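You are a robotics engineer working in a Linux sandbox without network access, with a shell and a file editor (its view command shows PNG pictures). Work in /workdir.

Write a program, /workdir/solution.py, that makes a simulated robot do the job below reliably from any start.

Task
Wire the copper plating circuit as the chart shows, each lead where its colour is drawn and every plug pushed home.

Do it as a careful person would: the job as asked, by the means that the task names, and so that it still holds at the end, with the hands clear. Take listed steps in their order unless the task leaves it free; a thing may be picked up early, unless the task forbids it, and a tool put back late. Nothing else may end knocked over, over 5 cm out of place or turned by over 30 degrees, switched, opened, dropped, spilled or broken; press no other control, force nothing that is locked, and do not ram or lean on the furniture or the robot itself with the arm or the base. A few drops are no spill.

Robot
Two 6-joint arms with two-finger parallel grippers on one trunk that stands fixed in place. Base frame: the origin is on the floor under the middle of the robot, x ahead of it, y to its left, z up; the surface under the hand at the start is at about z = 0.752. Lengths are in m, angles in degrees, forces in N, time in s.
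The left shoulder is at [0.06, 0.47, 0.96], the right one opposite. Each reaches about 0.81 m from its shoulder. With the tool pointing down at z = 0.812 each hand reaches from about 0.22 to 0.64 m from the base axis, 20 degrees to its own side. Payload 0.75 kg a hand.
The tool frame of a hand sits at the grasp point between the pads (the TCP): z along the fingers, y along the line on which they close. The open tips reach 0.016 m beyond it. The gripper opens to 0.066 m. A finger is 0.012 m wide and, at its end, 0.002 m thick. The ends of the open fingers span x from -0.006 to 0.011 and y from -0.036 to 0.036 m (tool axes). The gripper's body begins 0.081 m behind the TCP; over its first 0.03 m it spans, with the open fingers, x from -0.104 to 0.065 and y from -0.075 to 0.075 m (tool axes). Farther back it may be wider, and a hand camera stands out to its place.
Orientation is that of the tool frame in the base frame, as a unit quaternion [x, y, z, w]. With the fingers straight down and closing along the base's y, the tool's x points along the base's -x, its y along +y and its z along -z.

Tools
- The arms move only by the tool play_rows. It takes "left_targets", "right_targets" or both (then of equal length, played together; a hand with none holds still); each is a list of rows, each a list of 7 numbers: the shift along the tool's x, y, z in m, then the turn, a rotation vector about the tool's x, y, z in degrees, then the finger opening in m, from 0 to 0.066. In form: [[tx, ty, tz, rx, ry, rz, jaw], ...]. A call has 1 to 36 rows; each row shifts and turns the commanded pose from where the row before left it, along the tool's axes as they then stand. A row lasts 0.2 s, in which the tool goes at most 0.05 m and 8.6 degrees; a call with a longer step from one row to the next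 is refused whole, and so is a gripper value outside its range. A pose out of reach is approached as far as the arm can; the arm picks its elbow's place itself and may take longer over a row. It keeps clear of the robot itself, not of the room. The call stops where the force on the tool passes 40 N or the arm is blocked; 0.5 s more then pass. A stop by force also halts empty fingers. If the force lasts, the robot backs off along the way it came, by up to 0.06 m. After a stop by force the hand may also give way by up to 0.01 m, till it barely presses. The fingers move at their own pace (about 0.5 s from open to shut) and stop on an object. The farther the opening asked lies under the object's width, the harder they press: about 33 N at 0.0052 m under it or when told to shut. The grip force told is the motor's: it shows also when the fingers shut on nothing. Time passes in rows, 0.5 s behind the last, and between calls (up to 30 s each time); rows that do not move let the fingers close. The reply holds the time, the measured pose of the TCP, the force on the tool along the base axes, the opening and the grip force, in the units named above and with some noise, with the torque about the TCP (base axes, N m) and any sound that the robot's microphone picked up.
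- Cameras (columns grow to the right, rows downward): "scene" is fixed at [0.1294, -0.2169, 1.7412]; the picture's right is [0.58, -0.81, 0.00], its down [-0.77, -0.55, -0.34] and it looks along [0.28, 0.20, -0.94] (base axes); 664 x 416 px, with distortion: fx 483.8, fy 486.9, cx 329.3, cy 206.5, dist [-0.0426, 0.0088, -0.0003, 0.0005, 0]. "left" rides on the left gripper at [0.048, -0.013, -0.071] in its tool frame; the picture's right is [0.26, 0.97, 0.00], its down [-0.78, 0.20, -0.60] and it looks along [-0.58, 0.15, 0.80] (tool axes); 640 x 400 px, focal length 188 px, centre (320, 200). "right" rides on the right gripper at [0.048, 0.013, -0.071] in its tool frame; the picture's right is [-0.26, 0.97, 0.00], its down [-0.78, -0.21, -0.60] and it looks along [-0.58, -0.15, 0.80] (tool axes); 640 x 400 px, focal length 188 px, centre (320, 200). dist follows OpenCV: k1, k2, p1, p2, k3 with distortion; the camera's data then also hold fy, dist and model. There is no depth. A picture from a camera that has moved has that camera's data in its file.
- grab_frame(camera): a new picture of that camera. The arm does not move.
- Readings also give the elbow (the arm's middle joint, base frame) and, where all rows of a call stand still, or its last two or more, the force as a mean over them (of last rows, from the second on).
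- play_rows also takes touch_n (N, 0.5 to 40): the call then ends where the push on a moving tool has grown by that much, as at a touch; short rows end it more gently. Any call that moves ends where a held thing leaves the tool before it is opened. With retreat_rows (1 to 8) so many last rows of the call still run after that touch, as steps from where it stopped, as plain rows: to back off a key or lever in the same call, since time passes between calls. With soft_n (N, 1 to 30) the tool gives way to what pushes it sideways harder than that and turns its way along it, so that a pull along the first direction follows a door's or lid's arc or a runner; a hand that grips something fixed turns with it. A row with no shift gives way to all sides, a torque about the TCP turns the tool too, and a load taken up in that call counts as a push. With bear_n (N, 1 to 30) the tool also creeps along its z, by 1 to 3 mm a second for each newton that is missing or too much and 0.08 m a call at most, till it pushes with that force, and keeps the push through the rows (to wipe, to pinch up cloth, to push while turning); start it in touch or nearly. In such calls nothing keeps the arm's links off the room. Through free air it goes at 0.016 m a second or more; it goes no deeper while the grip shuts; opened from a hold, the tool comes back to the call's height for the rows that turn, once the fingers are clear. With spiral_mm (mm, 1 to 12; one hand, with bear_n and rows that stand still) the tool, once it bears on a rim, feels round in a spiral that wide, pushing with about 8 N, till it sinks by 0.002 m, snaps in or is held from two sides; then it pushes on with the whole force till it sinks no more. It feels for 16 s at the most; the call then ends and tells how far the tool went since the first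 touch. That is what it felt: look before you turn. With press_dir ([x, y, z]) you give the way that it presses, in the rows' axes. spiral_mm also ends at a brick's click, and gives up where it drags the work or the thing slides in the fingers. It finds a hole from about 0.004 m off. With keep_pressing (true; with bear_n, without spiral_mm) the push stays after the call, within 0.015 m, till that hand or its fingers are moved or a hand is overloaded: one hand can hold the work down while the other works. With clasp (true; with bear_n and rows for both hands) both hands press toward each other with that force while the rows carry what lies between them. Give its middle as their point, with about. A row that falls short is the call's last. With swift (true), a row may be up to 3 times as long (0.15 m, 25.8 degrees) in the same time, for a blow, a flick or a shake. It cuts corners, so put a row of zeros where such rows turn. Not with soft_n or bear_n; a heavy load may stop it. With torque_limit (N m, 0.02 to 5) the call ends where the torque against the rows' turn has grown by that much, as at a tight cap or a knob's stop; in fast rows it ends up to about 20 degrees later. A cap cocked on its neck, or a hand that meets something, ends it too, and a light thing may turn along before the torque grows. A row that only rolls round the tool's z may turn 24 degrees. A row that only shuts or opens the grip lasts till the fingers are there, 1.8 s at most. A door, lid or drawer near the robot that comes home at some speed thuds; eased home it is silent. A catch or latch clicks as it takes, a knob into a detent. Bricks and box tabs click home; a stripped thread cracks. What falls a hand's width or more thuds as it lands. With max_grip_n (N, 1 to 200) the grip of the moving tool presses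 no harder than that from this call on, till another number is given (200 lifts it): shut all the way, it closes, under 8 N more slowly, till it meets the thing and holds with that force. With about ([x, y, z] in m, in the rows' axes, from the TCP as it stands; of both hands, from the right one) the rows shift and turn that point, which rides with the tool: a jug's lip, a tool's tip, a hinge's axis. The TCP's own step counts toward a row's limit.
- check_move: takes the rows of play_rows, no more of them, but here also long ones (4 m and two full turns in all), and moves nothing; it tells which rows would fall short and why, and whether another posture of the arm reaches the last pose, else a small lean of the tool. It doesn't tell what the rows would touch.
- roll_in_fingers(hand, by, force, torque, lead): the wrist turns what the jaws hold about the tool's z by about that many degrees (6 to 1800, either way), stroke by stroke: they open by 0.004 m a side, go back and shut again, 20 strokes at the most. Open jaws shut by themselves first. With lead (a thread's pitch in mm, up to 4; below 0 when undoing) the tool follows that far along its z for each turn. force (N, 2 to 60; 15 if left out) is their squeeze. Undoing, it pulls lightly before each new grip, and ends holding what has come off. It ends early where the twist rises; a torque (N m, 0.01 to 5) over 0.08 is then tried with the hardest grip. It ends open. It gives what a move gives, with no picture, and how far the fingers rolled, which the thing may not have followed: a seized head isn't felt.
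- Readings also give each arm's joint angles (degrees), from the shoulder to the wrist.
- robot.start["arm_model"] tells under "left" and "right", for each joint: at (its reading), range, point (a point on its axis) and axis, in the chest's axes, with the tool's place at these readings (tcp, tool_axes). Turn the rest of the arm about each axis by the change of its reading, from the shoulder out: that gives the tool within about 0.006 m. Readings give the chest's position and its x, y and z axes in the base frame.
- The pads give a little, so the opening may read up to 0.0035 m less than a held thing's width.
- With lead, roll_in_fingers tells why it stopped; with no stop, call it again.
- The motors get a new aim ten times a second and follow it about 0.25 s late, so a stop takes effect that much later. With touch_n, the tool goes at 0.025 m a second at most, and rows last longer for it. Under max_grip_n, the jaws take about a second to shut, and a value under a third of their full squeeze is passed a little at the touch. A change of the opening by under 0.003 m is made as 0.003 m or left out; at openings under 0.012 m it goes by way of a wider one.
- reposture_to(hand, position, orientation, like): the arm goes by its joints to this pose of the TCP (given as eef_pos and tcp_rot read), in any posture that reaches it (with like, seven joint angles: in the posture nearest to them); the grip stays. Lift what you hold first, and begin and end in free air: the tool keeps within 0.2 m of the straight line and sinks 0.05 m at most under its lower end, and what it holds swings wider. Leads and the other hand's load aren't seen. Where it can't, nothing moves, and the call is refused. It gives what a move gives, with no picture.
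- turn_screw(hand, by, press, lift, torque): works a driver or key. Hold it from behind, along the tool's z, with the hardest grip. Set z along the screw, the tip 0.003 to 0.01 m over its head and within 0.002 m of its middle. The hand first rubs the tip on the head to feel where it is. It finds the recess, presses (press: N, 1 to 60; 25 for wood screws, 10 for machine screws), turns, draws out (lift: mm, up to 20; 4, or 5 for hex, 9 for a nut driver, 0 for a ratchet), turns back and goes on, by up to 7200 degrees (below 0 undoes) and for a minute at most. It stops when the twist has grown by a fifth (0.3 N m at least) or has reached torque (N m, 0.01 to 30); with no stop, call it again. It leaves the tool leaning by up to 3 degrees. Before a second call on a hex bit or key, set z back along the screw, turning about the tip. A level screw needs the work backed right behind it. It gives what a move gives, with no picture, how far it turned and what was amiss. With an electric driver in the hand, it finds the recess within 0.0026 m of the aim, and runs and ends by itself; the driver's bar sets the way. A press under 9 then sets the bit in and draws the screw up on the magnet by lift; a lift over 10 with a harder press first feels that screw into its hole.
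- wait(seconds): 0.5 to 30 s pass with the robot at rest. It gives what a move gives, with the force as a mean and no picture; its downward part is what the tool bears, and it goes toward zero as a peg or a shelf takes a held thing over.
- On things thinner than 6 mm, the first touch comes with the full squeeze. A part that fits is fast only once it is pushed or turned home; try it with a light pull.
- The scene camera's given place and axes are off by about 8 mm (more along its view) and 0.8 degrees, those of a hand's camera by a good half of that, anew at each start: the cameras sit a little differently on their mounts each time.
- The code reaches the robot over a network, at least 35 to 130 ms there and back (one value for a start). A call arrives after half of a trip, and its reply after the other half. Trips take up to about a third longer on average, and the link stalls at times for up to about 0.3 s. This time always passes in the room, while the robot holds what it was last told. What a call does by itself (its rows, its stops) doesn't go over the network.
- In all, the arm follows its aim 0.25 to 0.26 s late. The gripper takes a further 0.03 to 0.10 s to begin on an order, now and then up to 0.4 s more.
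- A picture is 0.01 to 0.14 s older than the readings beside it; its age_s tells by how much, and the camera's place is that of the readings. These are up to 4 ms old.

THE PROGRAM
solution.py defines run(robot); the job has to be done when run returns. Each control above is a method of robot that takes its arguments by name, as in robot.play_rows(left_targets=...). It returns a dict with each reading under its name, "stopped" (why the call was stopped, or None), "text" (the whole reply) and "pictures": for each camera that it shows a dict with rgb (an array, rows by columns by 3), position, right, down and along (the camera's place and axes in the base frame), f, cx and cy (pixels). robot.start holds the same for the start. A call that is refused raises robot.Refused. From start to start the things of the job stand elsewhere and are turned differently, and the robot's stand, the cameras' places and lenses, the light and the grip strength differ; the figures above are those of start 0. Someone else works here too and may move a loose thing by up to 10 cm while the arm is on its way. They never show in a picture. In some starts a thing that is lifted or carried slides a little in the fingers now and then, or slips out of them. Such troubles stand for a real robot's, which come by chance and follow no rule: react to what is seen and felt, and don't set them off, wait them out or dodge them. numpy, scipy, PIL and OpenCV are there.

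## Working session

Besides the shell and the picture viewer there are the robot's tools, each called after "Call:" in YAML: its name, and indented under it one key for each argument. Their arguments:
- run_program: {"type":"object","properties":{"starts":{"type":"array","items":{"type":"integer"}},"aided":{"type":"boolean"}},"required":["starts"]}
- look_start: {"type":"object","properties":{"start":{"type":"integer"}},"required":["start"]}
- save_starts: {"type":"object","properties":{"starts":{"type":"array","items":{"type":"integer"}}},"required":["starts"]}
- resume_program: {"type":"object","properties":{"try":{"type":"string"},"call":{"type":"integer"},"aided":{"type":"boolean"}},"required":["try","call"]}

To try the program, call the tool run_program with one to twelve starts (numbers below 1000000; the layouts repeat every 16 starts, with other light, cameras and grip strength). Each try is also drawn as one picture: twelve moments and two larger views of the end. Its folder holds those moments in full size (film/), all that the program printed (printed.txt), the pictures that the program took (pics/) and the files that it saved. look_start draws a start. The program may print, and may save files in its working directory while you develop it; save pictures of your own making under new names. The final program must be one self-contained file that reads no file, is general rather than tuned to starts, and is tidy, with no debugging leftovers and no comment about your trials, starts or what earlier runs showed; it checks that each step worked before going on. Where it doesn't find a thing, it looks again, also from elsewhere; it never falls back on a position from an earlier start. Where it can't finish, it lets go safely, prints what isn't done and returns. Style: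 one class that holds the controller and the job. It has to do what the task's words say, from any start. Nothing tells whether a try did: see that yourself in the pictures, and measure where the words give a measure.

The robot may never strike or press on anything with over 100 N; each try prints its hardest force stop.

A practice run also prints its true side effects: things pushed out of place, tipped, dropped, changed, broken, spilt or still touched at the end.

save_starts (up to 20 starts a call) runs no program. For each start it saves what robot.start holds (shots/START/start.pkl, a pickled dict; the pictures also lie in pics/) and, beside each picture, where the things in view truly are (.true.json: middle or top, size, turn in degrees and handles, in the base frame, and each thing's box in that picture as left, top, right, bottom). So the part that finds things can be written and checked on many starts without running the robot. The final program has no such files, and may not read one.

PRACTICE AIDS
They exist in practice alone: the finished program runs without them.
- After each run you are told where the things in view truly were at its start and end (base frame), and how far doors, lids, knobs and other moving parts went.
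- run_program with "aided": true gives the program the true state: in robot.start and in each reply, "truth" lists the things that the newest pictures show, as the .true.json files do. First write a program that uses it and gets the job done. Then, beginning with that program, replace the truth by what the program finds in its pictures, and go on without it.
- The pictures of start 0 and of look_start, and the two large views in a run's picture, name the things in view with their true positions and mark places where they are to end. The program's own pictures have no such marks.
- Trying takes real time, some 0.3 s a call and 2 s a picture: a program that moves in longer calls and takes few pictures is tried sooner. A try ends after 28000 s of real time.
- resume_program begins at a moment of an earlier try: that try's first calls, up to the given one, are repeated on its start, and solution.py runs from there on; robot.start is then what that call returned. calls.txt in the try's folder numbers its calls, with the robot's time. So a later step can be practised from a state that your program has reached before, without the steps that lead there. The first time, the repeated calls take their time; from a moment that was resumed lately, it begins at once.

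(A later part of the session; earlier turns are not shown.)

View /workdir/view/a.png

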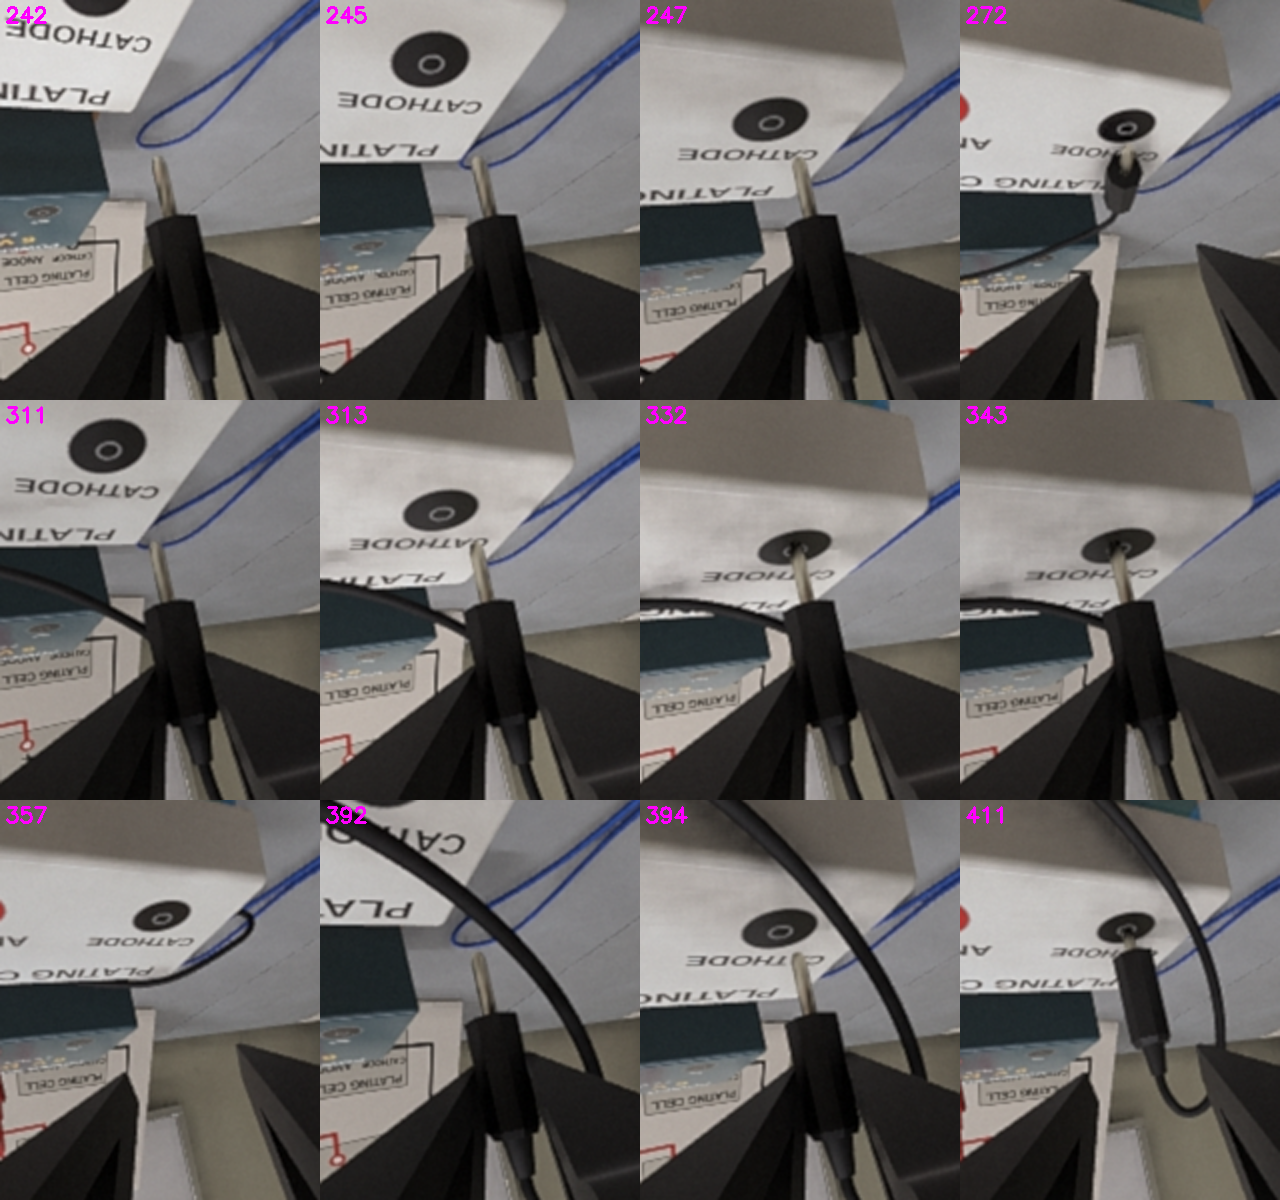

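```bash
cd /workdir; sed -n 30,520p solution.py
```

```text
COLOURS = dict(red=(205, 55, 55), yellow=(225, 200, 60), blue=(60, 100, 210), black=(42, 42, 46))
SOCKETS = {name: np.array(place) * MM for name, place in {
    'supply -': (47.4, 110.2, 84.0), 'supply +': (47.4, 51.7, 84.0),
    'ammeter +': (47.4, -53.8, 58.0), 'ammeter -': (47.4, -111.9, 58.0),
    'cathode': (-92.8, 110.2, 76.9), 'anode': (-92.8, 51.7, 76.9),
    'load out': (-92.8, -53.8, 49.0), 'load in': (-92.8, -111.9, 49.0)}.items()}
SOCKET_COLOURS = dict(zip(SOCKETS, ('black', 'red', 'red', 'black', 'black', 'red', 'blue', 'yellow')))
SOCKET_RADIUS = 9.6 * MM
# The sockets that each lead joins, in the order of work: far ones first, as a wired lead's slack falls to the far side.
CHART = dict(red=('supply +', 'ammeter +'), yellow=('ammeter -', 'load in'), black=('supply -', 'cathode'),
             blue=('anode', 'load out'))

# A plug's place is the middle of its body's front face; its axis points from there along the pin.
PIN, BODY, RADIUS = 17 * MM, 30 * MM, 6.5 * MM

SIDE = dict(left=1, right=-1)
UPPER_ARM, FOREARM, HAND = np.array([0.0596, 0.0, 0.3]), 0.3, 0.1998
JOINT_LOW = np.array([-170, -95, 18, -165, 12, -168])
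JOINT_HIGH = np.array([170, 65, 160, 165, 121, 168])
WIDE = 0.066
# Corners of a finger in the tool frame, with y counted from its pad.
FINGER = {name: np.array(place) * MM for name, place in dict(
    A=(8.5, 0.7, 16.3), B=(-1.2, 0.2, 14.7), C=(-25.6, 6.8, -53.5), M=(18.8, 25.2, -36.6), F=(19.3, 5.6, -40),
    N=(24.3, 27.6, -43.7), O=(22.2, 26.8, -57.7), Q=(25.4, 6.3, -46.8), G=(21.8, 7.7, -58), H=(18.6, 7.7, -59.5),
    I=(18.5, 26.8, -59.3), J=(18, 7.9, -71.5), K=(18.2, 27, -71.3), P=(-18.7, 7.8, -60), R=(-18.7, 7.8, -90)).items()}


# ---------------------------------------------------------------- poses and kinematics

def unit(v):
    return v / (norm(v, axis=-1, keepdims=True) + 1e-12)


def pose(rotation, position):
    frame = np.eye(4)
    frame[:3, :3], frame[:3, 3] = rotation, position
    return frame


def apply(frame, points):
    return np.asarray(points) @ frame[:3, :3].T + frame[:3, 3]


def shifted(frame, by):
    return pose(frame[:3, :3], frame[:3, 3] + by)


def twist(v):
    return pose(Rotation.from_rotvec(v[3:]).as_matrix(), v[:3])


def untwist(frame):
    return np.r_[frame[:3, 3], Rotation.from_matrix(frame[:3, :3]).as_rotvec()]


def turn(axis, degrees):
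    c, s = np.cos(np.radians(degrees)), np.sin(np.radians(degrees))
    return np.array({'x': [[1, 0, 0], [0, c, -s], [0, s, c]], 'y': [[c, 0, s], [0, 1, 0], [-s, 0, c]],
                     'z': [[c, -s, 0], [s, c, 0], [0, 0, 1]]}[axis])


def pointing(yaw, pitch):
    """The tool pointing down, then tilted away from the robot by pitch and turned about the vertical by yaw."""
    return turn('z', yaw) @ turn('y', 180 - pitch)


def shoulder(hand):
    return np.array([0.06, 0.47 * SIDE[hand], 0.96])


def forward(hand, q):
    """The tool's pose in the base frame at the joint angles q."""
    upper = turn('z', q[0]) @ turn('y', q[1])
    fore = upper @ turn('y', q[2])
    tool = fore @ turn('z', q[3]) @ turn('y', q[4]) @ turn('z', q[5])
    return pose(tool, shoulder(hand) + upper @ UPPER_ARM + FOREARM * fore[:, 2] + HAND * tool[:, 2])


def inverse(hand, tool):
    """The elbow-up joint angles for a tool pose in the base frame; out of reach the arm is stretched toward it."""
    wrist = tool[:3, 3] - HAND * tool[:3, 2] - shoulder(hand)
    upper, bend = norm(UPPER_ARM), np.arctan2(UPPER_ARM[0], UPPER_ARM[2])
    elbow = np.arccos(np.clip((wrist @ wrist - upper ** 2 - FOREARM ** 2) / (2 * upper * FOREARM), -1, 1))
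    lift = np.arctan2(norm(wrist[:2]), wrist[2]) - np.arctan2(FOREARM * np.sin(elbow), upper + FOREARM * np.cos(elbow))
    q = np.degrees([np.arctan2(wrist[1], wrist[0]), lift - bend, elbow + bend])
    m = (turn('z', q[0]) @ turn('y', q[1] + q[2])).T @ tool[:3, :3]
    return np.r_[q, np.degrees([np.arctan2(m[1, 2], m[0, 2]), np.arccos(np.clip(m[2, 2], -1, 1)),
                                np.arctan2(m[2, 1], -m[2, 0])])]


def joint_margin(q):
    return min((q - JOINT_LOW).min(), (JOINT_HIGH - q).min())


def nominal_mount(hand):
    s = SIDE[hand]
    axes = np.array([[0.2563 * s, 0.9666, 0], [-0.7760, 0.2058 * s, -0.5962], [-0.5763, 0.1528 * s, 0.8028]]).T
    return pose(Rotation.from_matrix(axes).as_matrix(), [0.048, -0.0126 * s, -0.0712])


def finger_points(names, width, side):
    return (np.array([FINGER[name] for name in names]) + [0, width / 2, 0]) * [1, side, 1]


# ---------------------------------------------------------------- pictures and edge fitting

# Brightness, red against green, yellow against blue.
OPPONENT = np.array([[0.35, 0.35, 0.35], [1.0, -1.0, 0.0], [0.5, 0.5, -1.0]], np.float32)


def blurred(image, sigma):
    return cv2.GaussianBlur(image, (0, 0), sigma).reshape(image.shape)


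def make_view(picture):
    """A hand camera's picture, ready for fitting and darkened if it glares; `free` marks what shows the room."""
    rgb = picture['rgb'].astype(np.float32)
    glare = int((rgb.min(2) > 250).mean() > 0.25)
    rgb = 255 * (rgb / 255) ** (1 + 1.7 * glare)
    free = np.zeros(rgb.shape[:2], np.uint8)
    free[3:-3, 3:-3] = 1
    return SimpleNamespace(rgb=rgb, image=blurred(rgb @ OPPONENT.T, 0.6), free=free, glare=glare, f=picture['f'],
                           centre=np.array([picture['cx'], picture['cy']]) - 0.5, camera=np.eye(4))


def project(view, camera, points):
    local = (points - camera[:3, 3]) @ camera[:3, :3]
    return local[..., :2] / np.maximum(local[..., 2:], 2 * MM) * view.f + view.centre


def project_many(view, camera, twists, points):
    """The points as seen from the camera after each of the twists."""
    local = (points - camera[:3, 3]) @ camera[:3, :3]
    local = (local[None] - twists[:, None, :3]) @ Rotation.from_rotvec(twists[:, 3:]).as_matrix()
    return project(view, np.eye(4), local)


def project_edges(view, camera, points, tangents):
    """Pixels and unit normals of edge points."""
    pixels = project(view, camera, points)
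    return pixels, unit(project(view, camera, points + tangents * 1e-4) - pixels)[:, ::-1] * [1, -1]


def rays(view, camera, pixels):
    return np.concatenate([(pixels - view.centre) / view.f, np.ones(pixels.shape[:-1] + (1,))], -1) @ camera[:3, :3].T


def sample(image, pixels, mode=cv2.INTER_LINEAR):
    flat = np.clip(pixels, -50, 2000).astype(np.float32).reshape(-1, 2)
    grid = np.concatenate([flat, np.zeros((1024 - len(flat) % 1024, 2), np.float32)]).reshape(-1, 1024, 2)
    values = cv2.remap(image, grid, None, mode).reshape((-1,) + image.shape[2:])
    return values[:len(flat)].reshape(pixels.shape[:-1] + image.shape[2:])


def is_free(view, pixels):
    return sample(view.free, pixels, cv2.INTER_NEAREST) > 0


def mask_fingers(view, mount, width, margin=3):
    hidden = np.zeros_like(view.free)
    for side in (-1, 1):
        for part in ('ABCPHFM', 'FMNOQGHI', 'HIJKPR'):
            corners = np.clip(project(view, mount, finger_points(part, width, side)), -3000, 3000)
            cv2.fillConvexPoly(hidden, cv2.convexHull(np.round(corners).astype(np.int32)), 1)
    hidden[-40:] = 1
    view.free[cv2.dilate(hidden, np.ones((2 * margin + 1,) * 2, np.uint8)) > 0] = 0


def edge_response(step, contrast):
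    """How strongly a step in colour agrees with the expected one."""
    return np.maximum((step * unit(contrast)).sum(-1), 0) ** 3 / ((step * step).sum(-1) + 1e-6)


def find_edges(view, image, pixels, normals, contrast, reach):
    """Offset along each normal to the best nearby edge, and a weight that is zero where there is none."""
    offsets = np.arange(-reach - 1.5, reach + 1.51, 0.5)
    line = pixels[:, None] + normals[:, None] * offsets[:, None]
    beside = 0.7 * normals[:, None, ::-1] * [1, -1]
    profile = (sample(image, line + beside) + sample(image, line - beside)) / 2
    response = edge_response(profile[:, 4:] - profile[:, :-4], contrast[:, None]) * is_free(view, line[:, 2:-2])
    before, here, after, offsets = response[:, :-2], response[:, 1:-1], response[:, 2:], offsets[3:-3]
    strength = here / (here + 0.15 * norm(contrast, axis=1)[:, None] + 3)
    strength *= (here >= before) & (here > after) & (before > 0) & (after > 0) & (strength > 0.3)
    best = np.arange(len(pixels)), (strength * np.exp(-0.5 * (offsets / reach) ** 2)).argmax(1)
    vertex = (after[best] - before[best]) / np.maximum(2 * here[best] - before[best] - after[best], 1e-6)
    return offsets[best[1]] + 0.25 * np.clip(vertex, -1, 1), strength[best]


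def align(parts, v, reaches, noise):
    """Fits parameters v, which have a standard normal prior, so that outlines lie on edges.

    Each part is (view, image, outline, contrast), where outline(v) gives pixels and normals. Returns v, how well each
    point sits on an edge, and the covariance of v.
    """
    steps = np.eye(len(v)) * 1e-3
    for reach in reaches:
        found = []
        for view, image, outline, contrast in parts:
            pixels, normals = outline(v)
            slopes = np.stack([((outline(v + step)[0] - pixels) * normals).sum(1) * 1e3 for step in steps], 1)
            found.append((*find_edges(view, image, pixels, normals, contrast, reach), slopes))
        offsets, strength, slopes = map(np.concatenate, zip(*found))
        change, scale = np.zeros(len(v)), max(reach / 3, 0.5)
        for _ in range(4):
            weights = strength / (1 + ((offsets - slopes @ change) / scale) ** 2) ** 2 / (2 * noise * scale) ** 2
            covariance = inv(slopes.T @ (slopes * weights[:, None]) + np.eye(len(v)))
            change = covariance @ (slopes.T @ (weights * offsets) - v)
        v = v + change
    return v, strength * np.exp(-0.5 * ((offsets - slopes @ change) / 0.7) ** 2), covariance


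def search(view, image, pixels_of, normals, contrast, size):
    """A few distinct starting values for align, from a random search that narrows as the picture sharpens."""
    random = np.random.default_rng(0)
    trials = np.r_[np.zeros((1, size)), random.normal(size=(1500, size))]
    for blur, scatter in ((5, 0.35), (3.5, 0.2), (2, 0)):
        soft, pixels = blurred(image, 0.7 * blur), pixels_of(trials)
        step = sample(soft, pixels + normals * blur) - sample(soft, pixels - normals * blur)
        response = edge_response(step, contrast)
        score = np.where(is_free(view, pixels), response / (response + 0.3 * norm(contrast, axis=1) + 3), 0.2).mean(1)
        trials = trials[np.argsort(0.002 * (trials ** 2).sum(1) - score)]
        if scatter:
            trials = np.r_[trials[:25], np.repeat(trials[:25], 20, 0) + random.normal(size=(500, size)) * scatter]
    starts = []
    for v in trials[:60]:
        if len(starts) < 4 and all(norm(v - other) > 0.7 for other in starts):
            starts.append(v)
    return starts


def fit_mount(view, hand, width):
    """The camera's true place on the hand, from the outline of the fingers: pose, its spread and the fit's quality."""
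    points, tangents = [], []
    for side in (-1, 1):
        for edge, first, last, count in (('MA', 0.3, 0.93, 14), ('AB', 0.3, 0.7, 4), ('BC', 0.06, 0.93, 30)):
            a, b = finger_points(edge, width, side)
            points += [a + (b - a) * share for share in np.linspace(first, last, count)]
            tangents += [unit(a - b) * side] * count
    points, tangents, contrast = np.array(points), np.array(tangents), np.full((len(points), 1), 100.0)
    mount, spread, image = nominal_mount(hand), np.diag([0.005] * 3 + [0.006] * 3), view.image[..., :1].copy()
    part = (view, image, lambda v: project_edges(view, mount @ twist(spread @ v), points, tangents), contrast)
    starts = search(view, image, lambda trials: project_many(view, mount, trials @ spread.T, points),
                    part[2](np.zeros(6))[1], contrast, 6)
    v, fit, covariance = max((align([part], v, (6, 4, 3, 2, 2), 1.0) for v in starts), key=lambda f: f[1].sum())
    return mount @ twist(spread @ v), spread @ np.linalg.cholesky(covariance), fit.mean()


# ---------------------------------------------------------------- the board in a picture

def cast(eye, directions):
    """Depth and colour of the bare board and table along rays."""
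    directions = np.where(np.abs(directions) < 1e-9, 1e-9, directions)
    depth = np.where(directions[:, 2] < 0, -eye[2] / directions[:, 2], 9.0)
    colour = np.tile(np.array(PAINT['table'][0], float), (len(directions), 1))
    for name, block in BLOCKS.items():
        crossings = (block[:, None] - eye) / directions
        near = crossings.min(0)
        entry = near.max(1)
        hit = (entry < crossings.max(0).min(1)) & (entry > 0) & (entry < depth)
        depth[hit] = entry[hit]
        colour[hit] = np.where(near[hit].argmax(1)[:, None] == 2, *PAINT[name])
    points = eye + directions * depth[:, None]
    for name, place in SOCKETS.items():
        colour[norm(points - place, axis=1) < SOCKET_RADIUS] = COLOURS[SOCKET_COLOURS[name]]
    return depth, colour


def board_edges():
    """Points and tangents along the edges of the blocks and round the sockets."""
    points, tangents = [], []
    for name, (low, high) in BLOCKS.items():
        corners = [(low[0], low[1]), (high[0], low[1]), (high[0], high[1]), (low[0], high[1])]
        for a, b in zip(corners, corners[1:] + corners[:1]) if name != 'tank' else ():
            lines = [((*a, high[2]), (*b, high[2]), 5 * MM)]
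            if name != 'dial':
                lines += [((*a, low[2]), (*b, low[2]), 10 * MM), ((*a, low[2]), (*a, high[2]), 7 * MM)]
            for first, last, gap in lines:
                span = np.subtract(last, first)
                count = int(norm(span) / gap)
                points += [first + span * share for share in (np.arange(count) + 1) / (count + 1)]
                tangents += [unit(span)] * count
    for place in SOCKETS.values():
        for angle in np.arange(32) * np.pi / 16:
            points.append(place + SOCKET_RADIUS * np.array([np.cos(angle), np.sin(angle), 0]))
            tangents.append([-np.sin(angle), np.cos(angle), 0])
    return np.array(points), np.array(tangents)


EDGE_POINTS, EDGE_TANGENTS = board_edges()


def visible_edges(view, camera):
    """The board's edge points that this camera should see, with the step in colour across each."""
    pixels, normals = project_edges(view, camera, EDGE_POINTS, EDGE_TANGENTS)
    eye = camera[:3, 3]
    depth = (EDGE_POINTS - eye) @ camera[:3, 2]
    seen = np.flatnonzero((depth > 0.02) & is_free(view, pixels))
    seen = seen[np.sort(np.unique(np.round(pixels[seen] / 2.5), axis=0, return_index=True)[1])]
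    seen = seen[cast(eye, rays(view, camera, pixels[seen]))[0] > depth[seen] - 2 * MM]
    a, b, c, d = (cast(eye, rays(view, camera, pixels[seen] + normals[seen] * by))[1] for by in (-1.5, -0.3, 0.3, 1.5))
    contrast = (c - b) @ OPPONENT.T
    clear = (norm(contrast, axis=1) > 22) & (a == b).all(1) & (c == d).all(1)
    return EDGE_POINTS[seen[clear]], EDGE_TANGENTS[seen[clear]], contrast[clear]


def fit_board(view, camera, spread):
    """Corrects a camera pose, whose twist has the given spread, by the board's edges; None if too few are in view."""
    points, tangents, contrast = visible_edges(view, camera)
    if len(points) < 60:
        return None
    some = slice(None, None, len(points) // 220 + 1)
    starts = search(view, view.image, lambda trials: project_many(view, camera, 1.3 * trials @ spread.T, points[some]),
                    project_edges(view, camera, points[some], tangents[some])[1], contrast[some], 6)
    fits = []
    for v in [np.zeros(6)] + [1.3 * start for start in starts]:
        for reaches in ((7, 5, 4), (3, 2, 2)):
            points, tangents, contrast = visible_edges(view, camera @ twist(spread @ v))
            if len(points) < 60:
                break
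            part = (view, view.image,
                    lambda u: project_edges(view, camera @ twist(spread @ u), points, tangents), contrast)
            v, fit, covariance = align([part], v, reaches, 1.5)
        else:
            fits.append(SimpleNamespace(twist=spread @ v, covariance=spread @ covariance @ spread.T, quality=fit.mean(),
                                        surprise=v @ v, score=fit.sum() - 0.2 * len(fit) - v @ v))
    return max(fits, key=lambda f: f.score, default=None)


def find_rings(view, socket):
    """The middle, in a socket's plane, of the rings that are seen round its hole; the socket's place if none are."""
    angles, radii = np.arange(32) * np.pi / 16, np.r_[1.2:4.3:0.4, 8.2:11.1:0.4] * MM
    rings, middle = radii[:, None, None] * np.c_[np.cos(angles), np.sin(angles), 0 * angles], socket
    for reach, step in ((7, 0.5), (0.6, 0.1)):
        middles = middle + np.mgrid[-reach:reach + 0.01:step, -reach:reach + 0.01:step, :1].reshape(3, -1).T * MM
        profiles = sample(view.image, project(view, view.camera, middles[:, None, None] + rings))
        steps = np.delete(profiles[:, 2:] - profiles[:, :-2], [6, 7], 1)
        scores = ((steps / (norm(steps, axis=3, keepdims=True) + 15)).mean(2) ** 2).sum(2).mean(1)
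        middle = middles[scores.argmax()]
    return middle if scores.max() > 0.05 else socket


# ---------------------------------------------------------------- plugs in a picture

LYING_SPREAD = np.array([4 * MM, 3 * MM, 1.5 * MM, 0.2, 0.02, 0.15])
HELD_SPREAD = np.array([3 * MM, 1 * MM, 2.5 * MM, 0.15, 0.06, 0.03])
STANDING_SPREAD = np.array([2.5 * MM, 1 * MM, 1 * MM, 0.2, 0.03, 0.03])


def table_colour(view):
    pixels = np.mgrid[:400:5, :640:5][::-1].reshape(2, -1).T.astype(float)
    pixels = pixels[is_free(view, pixels)]
    eye, directions = view.camera[:3, 3], rays(view, view.camera, pixels)
    depth, colour = cast(eye, directions)
    x, y, _ = (eye + directions * depth[:, None]).T
    bare = (colour == PAINT['table'][0]).all(1) & (np.abs(x) < 0.22) & (np.abs(y) < 0.42)
    if bare.sum() < 150:
        return np.full(3, np.percentile(sample(view.rgb, pixels).mean(1), 75))
    return np.percentile(sample(view.rgb, pixels[bare]), 60, axis=0)


def colour_maps(view, colour):
    """Where a lead's colour is, a map that steps by one or more at its rim, and an image in which it is bright."""
    r, g, b = np.moveaxis(blurred(view.rgb, 0.6) / np.float32(view.light), -1, 0)
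    if colour == 'black':
        brightest, darkest = np.maximum(np.maximum(r, g), b), np.minimum(np.minimum(r, g), b)
        darkness = -np.log(brightest + 0.05)
        return (brightest < 0.64) & (brightest - darkest < 0.09), darkness / 0.35, 110 * darkness[..., None]
    share, image = {'red': ((r - np.maximum(g, b)) / (r + 0.1) - 0.4, r - 1.3 * g),
                    'yellow': ((np.minimum(r, g) - b - 0.8 * np.abs(r - g)) / (g + 0.1) - 0.2, (r + g) / 2 - 1.4 * b),
                    'blue': ((b - np.maximum(r, g)) / (b + 0.1) - 0.28, b - (r + g) / 2)}[colour]
    return share > 0, np.clip(0.5 + share / 0.2, 0, 1), 150 * image[..., None]


# Pairs of points, along and across a plug, that lie just inside and just outside of its flanks, shoulders and tail.
PLUG_STEPS = np.array([[(s, side * t), (beyond, side * u)] for side in (-1, 1) for s, t, beyond, u in (
    *((s, 4.8, s, 8.6) for s in (-3, -10, -17, -24)), (-2, 4.6, 2.5, 4.6), (-2, 3.5, 3, 3.5), (-26, 4.8, -33, 6),
    (-35, 0, -35, 5.5), (-41, 0, -41, 5))]) * MM


def plug_pixels(view, places, axes, points):
    """Where points that are given along and across plugs appear, when the plugs are seen from the side."""
    sideways = unit(np.cross(axes, view.camera[:3, 3] - places))
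    return project(view, view.camera, places[..., None, :] + points[:, :1] * axes[..., None, :]
                   + points[:, 1:] * sideways[..., None, :])


def plug_likeness(view, rim, places, axes):
    """How much of their outline plugs at these poses show: 1 at the most, and less for what is hidden."""
    inner, outer = (plug_pixels(view, places, axes, PLUG_STEPS[:, i]) for i in (0, 1))
    steps = np.clip(sample(rim, inner) - sample(rim, outer), -0.5, 1)
    return np.where(is_free(view, inner) & is_free(view, outer), steps, 0.3).mean(-1)


def pin_gleam(view, plug):
    """By how much the pin is brighter than what lies beside it."""
    points = np.mgrid[3:14.1:1, -4.2:4.3:0.7].reshape(2, -1).T * MM
    brightness = sample(view.rgb, plug_pixels(view, plug.place, plug.axis, points)).mean(-1)
    strip = np.log(brightness + 8).reshape(12, 13).mean(0)
    return max(strip[i] - max(strip[:i].min(), strip[i + 1:].min()) for i in range(3, 10))


def turned_part(sides, *rings):
    angles = np.arange(sides) * 2 * np.pi / sides
    corners = [(along, radius * np.cos(a), radius * np.sin(a)) for along, radius in rings for a in angles]
    return np.array(corners) * 1.015 * MM


# Corners of a plug's hexagonal body, of its strain relief and of its pin, in the plug's frame.
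PLUG_PARTS = dict(body=turned_part(6, (0, 6.9), (-28, 6.9), (-30, 5.0)), tail=turned_part(16, (-29, 3.9), (-40, 2.3)),
                  pin=turned_part(16, (-1, 2.0), (14.5, 2.0), (17, 1.0)))


def plug_outline(view, frame, names):
    """Points and tangents, in the plug's frame, on the outline that the named parts of a plug have in a view."""
    camera = inv(frame) @ view.camera
    corners = {name: project(view, camera, part).astype(np.float32) for name, part in PLUG_PARTS.items()}
    hulls = {name: cv2.convexHull(corners[name], returnPoints=False)[:, 0] for name in corners}
    points, tangents = [], []
    for name in names:
        hull, part = hulls[name], PLUG_PARTS[name]
        for a, b in zip(hull, np.roll(hull, -1)):
            spacing = 2.5 if norm(part[a] - part[b]) > 7 * MM else 1.2
            count = round(norm(corners[name][a] - corners[name][b]) / spacing)
            for share in (np.arange(count) + 0.5) / max(count, 1):
                point = part[a] + (part[b] - part[a]) * share
                pixel = tuple(project(view, camera, point))
                if point[0] > -39.5 * MM and all(cv2.pointPolygonTest(corners[other][hulls[other]], pixel, True) < -0.7
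                                                 for other in hulls if other != name):
                    points.append(point)
                    tangents.append(unit(part[a] - part[b]))
    return np.reshape(points, (-1, 3)), np.reshape(tangents, (-1, 3))


def pin_image(view):
    """An image in which narrow, upright things such as a held plug's pin are bright."""
    rgb = blurred(view.rgb[40:220, 240:400], 0.5)
    contrast = norm(rgb - median_filter(rgb, size=(1, 21, 1)), axis=2)
    image = np.zeros(view.free.shape + (1,), np.float32)
    image[40:220, 240:400, 0] = cv2.GaussianBlur(120 * contrast / (contrast + 25), (0, 0), 0.9, sigmaY=0.3)
    return image


def fit_plug(views, colour, frame, spread, pin=None):
    """Refines a plug's pose in one or more views; the spread is that of a twist about the middle of its body."""
    middle = pose(np.eye(3), [-BODY / 2, 0, 0])

    def placed(v):
        return frame @ middle @ twist(spread * v) @ inv(middle)

    def part(view, image, names, v):
        points, tangents = plug_outline(view, placed(v), names)
        return (view, image, lambda u: project_edges(view, inv(placed(u)) @ view.camera, points, tangents),
                np.full((len(points), 1), 90.0))

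    images, v = [colour_maps(view, colour)[2] for view in views], np.zeros(6)
    for reach in ((5, 3), (2, 2)):
        parts = [part(view, image, ('body', 'tail'), v) for view, image in zip(views, images)]
        parts += [part(views[0], pin, ('pin',), v)] * len(views) if pin is not None else []
        v, fit, _ = align(parts, v, reach, 0.6)
    shown = np.concatenate([is_free(view, outline(v)[0]) for view, _, outline, _ in parts])
    frame = placed(v)
    return SimpleNamespace(colour=colour, frame=frame, place=frame[:3, 3], axis=frame[:3, 0], shown=shown.mean(),
                           quality=fit.sum() / max(shown.sum(), 8))


def plug_frame(place, axis, side=None):
    """A plug's frame: x along the pin, y toward `side`, or level if that is left out."""
    side = np.cross(axis, UP) if side is None else side
    across = unit(side - axis * (axis @ side))
    return pose(np.array([axis, across, np.cross(axis, across)]).T, place)


def fit_held(views, colour, frame):
    """A held plug's pose in the tool frame, from views whose camera poses are given in that frame."""
    pin = np.median([pin_image(view) for view in views], 0).astype(np.float32)
    return max((fit_plug(views, colour, frame @ pose(turn('x', roll), np.zeros(3)), HELD_SPREAD, pin=pin)
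                for roll in (0, 15, 30, 45)), key=lambda plug: plug.quality)


def slid_frames(view, colour, frame):
    """The likeliest places for a plug that has slid or pivoted in the fingers."""
    grid = np.mgrid[-14:18.1:1, -6:6.1:2, -30:31:5, -1:1.1:1].reshape(4, -1).T
    axes = Rotation.from_rotvec(np.radians(grid[:, 2:3]) * SIDEWAYS).apply(frame[:3, 0])
    places = (frame[:3, 3] + (axes - frame[:3, 0]) * BODY / 2
              + (grid[:, :1] * axes + grid[:, 1:2] * frame[:3, 2] + grid[:, 3:] * SIDEWAYS) * MM)
    score = plug_likeness(view, colour_maps(view, colour)[1], places, axes) - 0.002 * np.abs(grid) @ [1, 2, 0.3, 2]
    chosen = []
    for i in np.argsort(-score)[:300]:
        if len(chosen) < 4 and all(norm((grid[i] - grid[j])[:3] / [3, 3, 8]) > 1 for j in chosen):
            chosen.append(i)
    return [plug_frame(places[i], axes[i], SIDEWAYS) for i in chosen]
```

```bash
cd /workdir; sed -n 520,900p solution.py
```

```text
    return [plug_frame(places[i], axes[i], SIDEWAYS) for i in chosen]


def shoulder_gap(view, socket):
    """How far a plug that is nearly home stands proud, by the edge of its bright shoulder; None if that is not seen."""
    x, y, _ = view.camera[:3, 3] - socket
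    angles, gaps = np.arctan2(y, x) + np.radians(np.arange(-45, 46, 7.5)), np.arange(-2, 5, 0.1) * MM
    rims = socket + np.c_[6.3 * np.cos(angles), 6.3 * np.sin(angles), 28 + 0 * angles] * MM + gaps[:, None, None] * UP
    light = np.log(view.rgb.mean(2) + 10)
    above, below = (sample(light, project(view, view.camera, rims + side * 0.7 * MM * UP)) for side in (1, -1))
    steps = np.sort(above - below, 1)[:, 2:-2].mean(1)
    return gaps[steps.argmax()] if view.anchored and steps.max() > 0.17 else None


def fit_standing(view, colour, socket):
    """The plug that stands in a socket, with the gap under its body and whether it stands proud, that is not home."""
    plug = max((fit_plug([view], colour, plug_frame(socket + gap * MM * UP, -UP, turn('z', roll)[1]), STANDING_SPREAD)
                for gap in (0, 4, 8, 12) for roll in (0, 30)), key=lambda plug: plug.quality)
    plug.gap, plug.sure = plug.place[2] - socket[2], plug.quality > 0.3
    fine = shoulder_gap(view, socket) if plug.gap < 4.5 * MM else None
    plug.proud = plug.gap > 3 * MM if fine is None else fine > 2.05 * MM
    return plug


def fit_lying(view, colour, place, axis):
    plug = fit_plug([view], colour, plug_frame(place, axis), LYING_SPREAD)
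    plug.likeness = plug_likeness(view, colour_maps(view, colour)[1], plug.place, plug.axis)
    plug.sure = plug.likeness + plug.quality + 0.2 * (pin_gleam(view, plug) > 0.1) > (1.5 if colour == 'black' else 1.3)
    return plug


def find_plugs(view, colour):
    """The plugs of one colour that lie in this view, on the table or on the board, the likeliest first."""
    member, rim, _ = colour_maps(view, colour)
    member = cv2.morphologyEx(np.uint8(member), cv2.MORPH_CLOSE, np.ones((1 + 6 * view.glare,) * 2))
    thickness = cv2.distanceTransform(member * view.free, cv2.DIST_L2, 3)
    rows, columns = np.nonzero((thickness >= 1.3) & (thickness < 25))
    eye, directions = view.camera[:3, 3], rays(view, view.camera, np.c_[columns, rows].astype(float))
    floor = eye[2] + directions[:, 2] * cast(eye, directions)[0]
    depth = (floor + RADIUS - eye[2]) / np.minimum(directions[:, 2], -1e-3)
    middles, radius = eye + directions * depth[:, None], thickness[rows, columns] * depth / view.f
    level = np.abs(floor[:, None] - [0, *(block[1, 2] for block in BLOCKS.values())]).min(1) < 0.1 * MM
    middles = middles[level & (radius > 3 * MM) & (radius < 14 * MM) & (norm(middles - eye, axis=1) < 0.42)
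                      & (np.abs(middles[:, :2] - [-0.04, 0]) < [0.22, 0.47]).all(1)]
    middles = middles[np.unique(np.round(middles / (1.5 * MM)), axis=0, return_index=True)[1]]
    angles = np.radians(np.arange(0, 360, 10))
    axes = np.c_[np.cos(angles), np.sin(angles), 0 * angles]
    likeness = np.array([plug_likeness(view, rim, middles + axis * BODY / 2, axis) for axis in axes]).T
    plugs = []
    while len(plugs) < 7 and likeness.size and likeness.max() > 0.45:
        i, j = np.unravel_index(likeness.argmax(), likeness.shape)
        plug = fit_lying(view, colour, middles[i] + axes[j] * BODY / 2, axes[j])
        plugs.append(plug)
        gap = middles - middles[i]
        near = (np.abs(gap @ axes[j]) < BODY * 0.6) & (norm(np.cross(gap, axes[j]), axis=1) < 9 * MM)
        likeness[near[:, None] & (plug.sure | (axes @ axes[j] > 0))] = 0
    return [plug for plug in plugs if plug.sure]


def grown(mask, by):
    return cv2.dilate(mask.astype(np.uint8), cv2.getStructuringElement(cv2.MORPH_ELLIPSE, (2 * by + 1,) * 2)) > 0


def cord_mask(view, colour, width, brightness):
    """The pixels that may show a cord of this colour; a black one has less than that width and brightness."""
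    if colour != 'black':
        return colour_maps(view, colour)[1] > 0.05
    rgb = blurred(view.rgb, 0.6) / np.float32(view.light)
    narrow = cv2.morphologyEx(rgb.max(2), cv2.MORPH_BLACKHAT, np.ones((width, width)))
    return (narrow > 0.2) & (np.ptp(rgb, axis=2) < 0.09) & (rgb.max(2) < brightness)


def cord_at_pin(view, frame, colours, standing):
    """Whether a cord of these colours crosses the pin of a plug at this frame, where the body could pinch it."""
    unknown = np.ones_like(view.free)
    for name, place in SOCKETS.items():
        corners = place + box_points((-10, -10, 0), (10, 10, 42 * (name in standing)))
        if apply(inv(view.camera), corners)[:, 2].min() > 0.02:
            cv2.fillConvexPoly(unknown, cv2.convexHull(np.int32(project(view, view.camera, corners))), 0)
    lanes = [(along / 2, side * across) for side in (-1, 1) for across in (3.5, 5, 6.5, 8) for along in range(6, 36)]
    pixels = plug_pixels(view, frame[:3, 3], frame[:3, 0], np.array(lanes) * MM).reshape(8, -1, 2)
    cords = [np.float32(cord_mask(view, colour, 11, 0.64) * unknown) for colour in colours]
    crossed = [sample(cv2.morphologyEx(cord, cv2.MORPH_OPEN, np.ones((3, 3))), pixels).sum(1) > 1 for cord in cords]
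    return any(hits[0] and hits[4] and hits.sum() >= 5 for hits in crossed)


def lead_mask(view, colour):
    """The pixels in which a lead of this colour lies on the table."""
    member = cord_mask(view, colour, 7, 1) & (view.free > 0)
    rows, columns = np.nonzero(member)
    eye, directions = view.camera[:3, 3], rays(view, view.camera, np.c_[columns, rows].astype(float))
    x, y, z = (eye + directions * cast(eye, directions)[0][:, None]).T
    member[rows, columns] = (z < 0.1 * MM) & (np.abs(x - 0.04) < 0.24) & (np.abs(np.abs(y) - 0.275) < 0.1)
    return member


def touching(view, colour, others):
    """In how many pixels other leads lie against this one."""
    return sum((grown(lead_mask(view, colour), 4) & lead_mask(view, other)).sum() for other in others)


def clutter(view, ignored, frames, along, across):
    """The share of the table round plugs at these frames that is hidden or covered, but for the ignored pixels."""
    light, *tint = view.light @ OPPONENT.T
    covered = (np.abs(view.image[..., 0] / light - 0.95) > 0.42) | (norm(view.image[..., 1:] - tint, axis=2) > 25)
    patch = np.mgrid[along[0]:along[1]:2, -across:across + 1:2, 0:1].reshape(3, -1).T * MM
    pixels = project(view, view.camera, np.array([apply(frame, patch) for frame in frames]) * [1, 1, 0] + 2 * MM * UP)
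    return np.where(is_free(view, pixels), sample(np.float32(covered & ~grown(ignored, 2)), pixels), 0.1).mean(1)


def plug_mask(view, plug):
    """The pixels of a lying plug and the first bit of its cord."""
    corners = plug_pixels(view, plug.place, plug.axis, np.array([(18, -7), (18, 7), (-100, 10), (-100, -10)]) * MM)
    return cv2.fillConvexPoly(np.zeros_like(view.free), np.round(corners).astype(np.int32), 1) > 0


# ---------------------------------------------------------------- room for the hand

GRIP_POINT, GRIP_BACK = np.array([2.0, 0.0, 11.5]) * MM, 17 * MM
SIDEWAYS = np.array([0.0, 1.0, 0.0])
BEST_ANGLE, MOST_ANGLE = 53, 66
# The angles and rolls at which a lying plug may be taken, each after its cost, the best first.
LEANS = sorted((angle + 2 * abs(roll), (angle, roll))
               for angle in range(BEST_ANGLE, 94, 4) for roll in range(-24, 25, 12))
PICK_JAW, RELEASE_JAW, CLOSE_JAW, LOOSE_JAW, HELD_WIDTH = 0.034, 0.028, 0.023, 0.017, 0.0123
# The hand keeps out of the chart behind the board and of the equipment to the right of the leads.
KEEP_OUT = np.array([[(0.19, -0.33, 0), (1, 0.33, 0.06)], [(0.22, -0.33, 0), (1, 0.33, 0.3)],
                     [(-0.17, -1, 0), (0.25, -0.405, 0.045)], [(-0.17, -1, 0), (0.25, -0.44, 0.08)]])
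# The front and the top of the robot's trunk, in the base frame.
TRUNK = np.array([0.17, 0.838])


def box_points(low, high):
    """Points on the faces of a box that is given in millimetres."""
    lines = [np.linspace(a, b, int((b - a) / 13) + 2) for a, b in zip(low, high)]
    points = np.stack(np.meshgrid(*lines), -1).reshape(-1, 3)
    return points[((points == low) | (points == high)).any(1)] * MM


HAND_POINTS = np.concatenate([box_points((-19, -75, -101), (19, 75, -71)),
                              box_points((-113, -22, -135), (-30, 22, -96)),
                              box_points((-30, -30, -230), (30, 30, -101))])
CAMERA_POINTS = box_points((30, -24, -92), (65, 0, -66))


def hand_points(hand, width):
    edges = [finger_points(edge, width, side) for side in (-1, 1) for edge in 'AM BC AF CI MN NK CP'.split()]
    fingers = [a + (b - a) * share for a, b in edges for share in (0.25, 0.5, 0.75, 1)]
    return np.concatenate([HAND_POINTS, CAMERA_POINTS * [1, SIDE[hand], 1], fingers])


def clearance(points, standing):
    """The least distance from the points to the board, the plugs that stand in the given sockets and the table."""
    plugs = [SOCKETS[name] + np.array([(-7, -7, 0), (7, 7, 48)]) * MM for name in standing]
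    boxes = np.array([*BLOCKS.values(), *KEEP_OUT, *plugs])
    gaps = np.maximum(boxes[:, 0] - points[:, None], points[:, None] - boxes[:, 1])
    return min((norm(np.maximum(gaps, 0), axis=2) + np.minimum(gaps.max(2), 0)).min(), points[:, 2].min())


def grip_frame(angle):
    """A plug's frame in the tool frame, when its pin stands at this angle to the fingers."""
    axis = turn('y', angle) @ UP
    return plug_frame(GRIP_POINT + axis * GRIP_BACK, axis, SIDEWAYS)


def grasp(frame, angle, roll=0):
    """The tool pose that takes a lying plug at this angle, with the hand rolled sideways about the plug."""
    rolled = plug_frame(frame[:3, 3], frame[:3, 0]) @ pose(turn('x', roll), np.zeros(3))
    return shifted(rolled @ inv(grip_frame(angle)), (0.5 + abs(roll) / 7) * MM * UP)


def pivoted(frame, degrees):
    """A held plug's frame after it has turned between the pads."""
    return pose(turn('y', degrees), GRIP_POINT) @ shifted(frame, -GRIP_POINT)


def grip_angle(frame):
    return np.degrees(np.arctan2(frame[0, 0], frame[2, 0]))


def upright_frame(place, yaw):
    return plug_frame(place, -UP, turn('z', yaw) @ SIDEWAYS)


def grip_shift(frame):
    """By how much a plug at this frame is held nearer to its pin than it should be."""
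    return apply(inv(frame), GRIP_POINT)[0] + GRIP_BACK


def is_firm(frame, leeway=0):
    """Whether a plug at this frame has enough of its body between the pads to be pushed."""
    return abs(grip_shift(frame)) < 8 * MM + leeway and abs(apply(inv(frame), GRIP_POINT)[2]) < 6 * MM + leeway


def sway(tool, count, degrees):
    """The rotation vector by which a plug is tilted in one of a series of rocks, mostly about the tool's y."""
    across = tool[:3, 1]
    return np.radians(degrees) * (np.sin(2.1 * count) * across + 0.6 * np.sin(1.2 * count) * np.cross(across, UP))


def likeliest_spot(guess, along, misses):
    """Where the hole is likeliest to be hit, given a guess that is less sure along one direction, and the misses."""
    grid = np.mgrid[-5:5.1:0.5, -5:5.1:0.5, :1].reshape(3, -1).T * MM
    likely = (1 + ((grid @ along / 1.6) ** 2 + (grid @ np.cross(along, UP)) ** 2) / MM ** 2) ** -2.5
    for miss in misses:
        likely *= 1 - 0.8 * np.exp(-(norm((guess + grid - miss)[:, :2], axis=1) / (1.7 * MM)) ** 4)
    reach = np.exp(-0.5 * (norm(grid[:, None] - grid, axis=2) / (1.3 * MM)) ** 2)
    return guess + grid[(reach @ likely).argmax()]

# ---------------------------------------------------------------- the robot and the job

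BOARD_GUESS = np.array([0.44, 0.0, 0.74])
# Spread of the unknowns of an arm: the board's pose, then each joint's offset and its change with the joint's angle.
MODEL_SPREAD = np.r_[0.03, 0.035, 0.008, 0.012, 0.012, 0.04, [2.5] * 6, [0.012] * 6]
VIEW_SPREAD = np.array([1.5 * MM] * 3 + [0.005] * 3)
# By how much friction keeps each joint behind its command when it goes up and when it goes down.
LAG_RISING = np.array([-0.15, -0.7, -0.4, -0.2, -0.15, -0.2])
LAG_FALLING = np.array([0.15, 1.8, 0.4, 0.2, 0.25, 0.2])
# What a degree of each joint counts against a small move: joints with a long lever and much friction are spared.
RELUCTANCE = np.array([30, 0.3, 3, 0.3, 0.3, 0.3]) * MM
# Degrees by which each joint gives per newton metre.
COMPLIANCE = np.array([0.2, 0.25, 0.2, 0.55, 0.33, 0.6])
TRAVEL_HEIGHT, HANGING_HEIGHT, MOST_FORCE, MOST_PUSHES = 0.2, 0.52, 37, 6
# By how much a socket seems farther from the camera than it is, beside a held plug of each colour.
FAR_SIGHT = dict(red=1.3 * MM, yellow=1.0 * MM, blue=1.5 * MM, black=0.5 * MM)
# From where the left hand looks for plugs, and mirrored the right one: x, y, z and the tool's pitch.
LOOKOUTS = ((-0.02, 0.26, 0.17, -20), (0.03, 0.3, 0.17, -5), (-0.1, 0.34, 0.15, -20), (-0.04, 0.08, 0.22, -10),
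            (0.06, 0.1, 0.22, 0), (-0.13, 0.1, 0.2, -15))


class Wiring:
    def __init__(self, robot):
        self.robot, self.reading = robot, robot.start
        self.arms = [SimpleNamespace(hand=hand, command=self.read_tool(hand), jaw=WIDE, mount=nominal_mount(hand),
                                     board=pose(np.eye(3), BOARD_GUESS), errors=np.zeros(18), covariance=np.eye(18),
                                     held=None, survey=None) for hand in SIDE]
        self.leads = [SimpleNamespace(colour=colour, sockets=sockets, seen=None, misses=[], troubles=0, astray=False,
                                      stopover=None, landing=None) for colour, sockets in CHART.items()]
        self.standing, self.home, self.stuck = set(), set(), set()
        self.pushes = dict.fromkeys(SOCKETS, 0)
        self.failures = (RuntimeError, ValueError, IndexError, cv2.error, robot.Refused)

    # ---- where the arms truly are

    def read_tool(self, hand):
        return pose(Rotation.from_quat(self.reading[hand + '_tcp_rot']).as_matrix(), self.reading[hand + '_eef_pos'])

    def joints(self, arm):
        return inverse(arm.hand, self.read_tool(arm.hand))

    def width(self, arm):
        return self.reading[arm.hand + '_gripper_width']

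    @staticmethod
    def calibration(arm, q, errors):
        """The board's pose in the base frame, and what has to be added to the joint readings q."""
        errors, s = errors * MODEL_SPREAD, SIDE[arm.hand]
        return arm.board @ twist(errors[:6]), errors[6:12] + errors[12:] * (q - [-45 * s, 25, 90, 0, 70, -45 * s])

    def tool_at(self, arm, q, errors=None):
        board, offsets = self.calibration(arm, q, arm.errors if errors is None else errors)
        return inv(board) @ forward(arm.hand, q + offsets)

    def tool(self, arm):
        return self.tool_at(arm, self.joints(arm))

    def joints_for(self, arm, tool):
        q = inverse(arm.hand, self.calibration(arm, np.zeros(6), arm.errors)[0] @ tool)
        return q - self.calibration(arm, q, arm.errors)[1]

    def predict_camera(self, arm):
        """The camera's pose by the arm's model, its slopes over the model's unknowns, and its covariance."""
        q = self.joints(arm)
        camera = self.tool_at(arm, q) @ arm.mount
        slopes = np.stack([untwist(inv(camera) @ self.tool_at(arm, q, arm.errors + step) @ arm.mount) * 1e3
                           for step in np.eye(18) * 1e-3], 1)
        return camera, slopes, slopes @ arm.covariance @ slopes.T + np.diag(VIEW_SPREAD ** 2)

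    def place_view(self, arm, view, learn=True):
        """Gives a view its camera pose; where it shows the board, the arm's model learns from it."""
        view.camera, slopes, covariance = self.predict_camera(arm)
        fit = view.fit = fit_board(view, view.camera, np.linalg.cholesky(covariance))
        view.anchored = (fit is not None and fit.surprise < 30
                         and fit.quality > 0.24 + 0.02 * min(fit.surprise, 6) - 0.05 * view.glare)
        if view.anchored:
            view.camera = view.camera @ twist(fit.twist)
            if learn:
                gain = arm.covariance @ slopes.T @ inv(covariance)
                arm.errors = arm.errors + gain @ fit.twist
                arm.covariance = arm.covariance - gain @ (covariance - fit.covariance) @ gain.T
        view.light = table_colour(view)
        return view

    def look(self, arm):
        view = make_view(self.robot.grab_frame(camera=arm.hand)['pictures'][arm.hand])
        mask_fingers(view, arm.mount, self.width(arm))
        return self.place_view(arm, view)

    def find_board(self, arm, picture):
        """Finds the camera's mount and the board in a picture, with nothing known of them; tells whether it did."""
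        view = make_view(picture)
        arm.mount, _, quality = fit_mount(view, arm.hand, self.width(arm))
        mask_fingers(view, arm.mount, self.width(arm))
        scores = {}
        for y in np.arange(-0.24, 0.17, 0.08):
            arm.board = pose(np.eye(3), BOARD_GUESS + [0, y, 0])
            if self.place_view(arm, view, learn=False).anchored and view.fit.quality > 0.35:
                scores[y] = view.fit.score
        arm.board = pose(np.eye(3), BOARD_GUESS + [0, max(scores, key=scores.get, default=0), 0])
        return bool(scores) and quality > 0.45 and self.place_view(arm, view).anchored

    # ---- moving

    def play(self, arm, commands):
        """Sends the arm through commanded poses in the base frame."""
        for first in range(0, len(commands), 36):
            part = [arm.command, *commands[first:first + 36]]
            steps = [untwist(inv(before) @ after) for before, after in zip(part, part[1:])]
            rows = [[*map(float, step[:3]), *map(float, np.degrees(step[3:])), float(arm.jaw)] for step in steps]
            self.reading = self.robot.play_rows(**{arm.hand + '_targets': rows})
            arm.command = part[-1]
            if arm.held and 'snap' in self.reading['text']:
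                self.home.add(min(arm.held.lead.sockets, key=lambda name: norm(SOCKETS[name] - self.tip(arm))))
            if why := self.hindrance(arm):
                self.start_afresh(arm)
                raise RuntimeError(f'the {arm.hand} arm was stopped: {why}')

    def hindrance(self, arm):
        """Why the last move fell short or should not go on, or None."""
        if 'out of reach' in self.reading['text']:
            return 'out of reach'
        if norm(self.reading[arm.hand + '_ft_force']) > MOST_FORCE:
            return 'it met something'
        return self.reading['stopped']

    def start_afresh(self, arm):
        """Makes the commanded pose the measured one; the robot shifts its command when it is stopped or strained."""
        arm.command, reading = self.read_tool(arm.hand), self.reading
        if 'commanded pose is now the measured one' not in reading['text']:
            self.reading = self.robot.reposture_to(
                hand=arm.hand, position=reading[arm.hand + '_eef_pos'], orientation=reading[arm.hand + '_tcp_rot'],
                like=reading[arm.hand + '_joint angles'])

    def play_joints(self, arm, path, rest=0):
        commands = [arm.command]
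        for q in path:
            last, step = commands[-1], untwist(inv(commands[-1]) @ forward(arm.hand, q))
            count = int(max(norm(step[:3]) / 0.045, np.degrees(norm(step[3:])) / 8.2)) + 1
            commands += [last @ twist(step * (i + 1) / count) for i in range(count)]
        self.play(arm, commands[1:] + commands[-1:] * rest)

    def move(self, arm, *tools, speed=0.16, rest=0):
        """Moves the true tool through poses along straight lines, leading each joint by its friction."""
        q = self.joints(arm)
        here, path = self.tool_at(arm, q), [q]
        for tool in tools:
            start, end = path[-1], self.joints_for(arm, tool)
            count = int(max(norm(tool[:3, 3] - here[:3, 3]) / (0.2 * speed), np.abs(end - start).max() / 5.5)) + 1
            for share in (np.arange(count) + 1) / count:
                turned = self.tool_at(arm, start + (end - start) * share)[:3, :3]
                path.append(self.joints_for(arm, pose(turned, here[:3, 3] + (tool[:3, 3] - here[:3, 3]) * share)))
            here = tool
        lag, led = np.clip(q - inverse(arm.hand, arm.command), LAG_RISING - 0.4, LAG_FALLING + 0.4), []
        for before, after in zip(path, path[1:]):
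            change = after - before
            full = np.where(change > 0, np.minimum(lag, LAG_RISING), np.maximum(lag, LAG_FALLING))
            lag = lag + (full - lag) * np.minimum(np.abs(change) / 0.25, 1)
            led.append(after - lag)
        self.play_joints(arm, led, rest)

    def settle(self, arm, tool, tolerance, tries=3):
        for _ in range(tries):
            if norm((self.tool(arm) - tool)[:2, 3]) > tolerance:
                self.move(arm, tool, rest=1)

    def relax(self, arm):
        """Takes the load off the hand where it stands."""
        self.play_joints(arm, [self.joints(arm) - (LAG_RISING + LAG_FALLING) / 2], rest=1)

    def set_jaw(self, arm, width):
        arm.jaw = width
```

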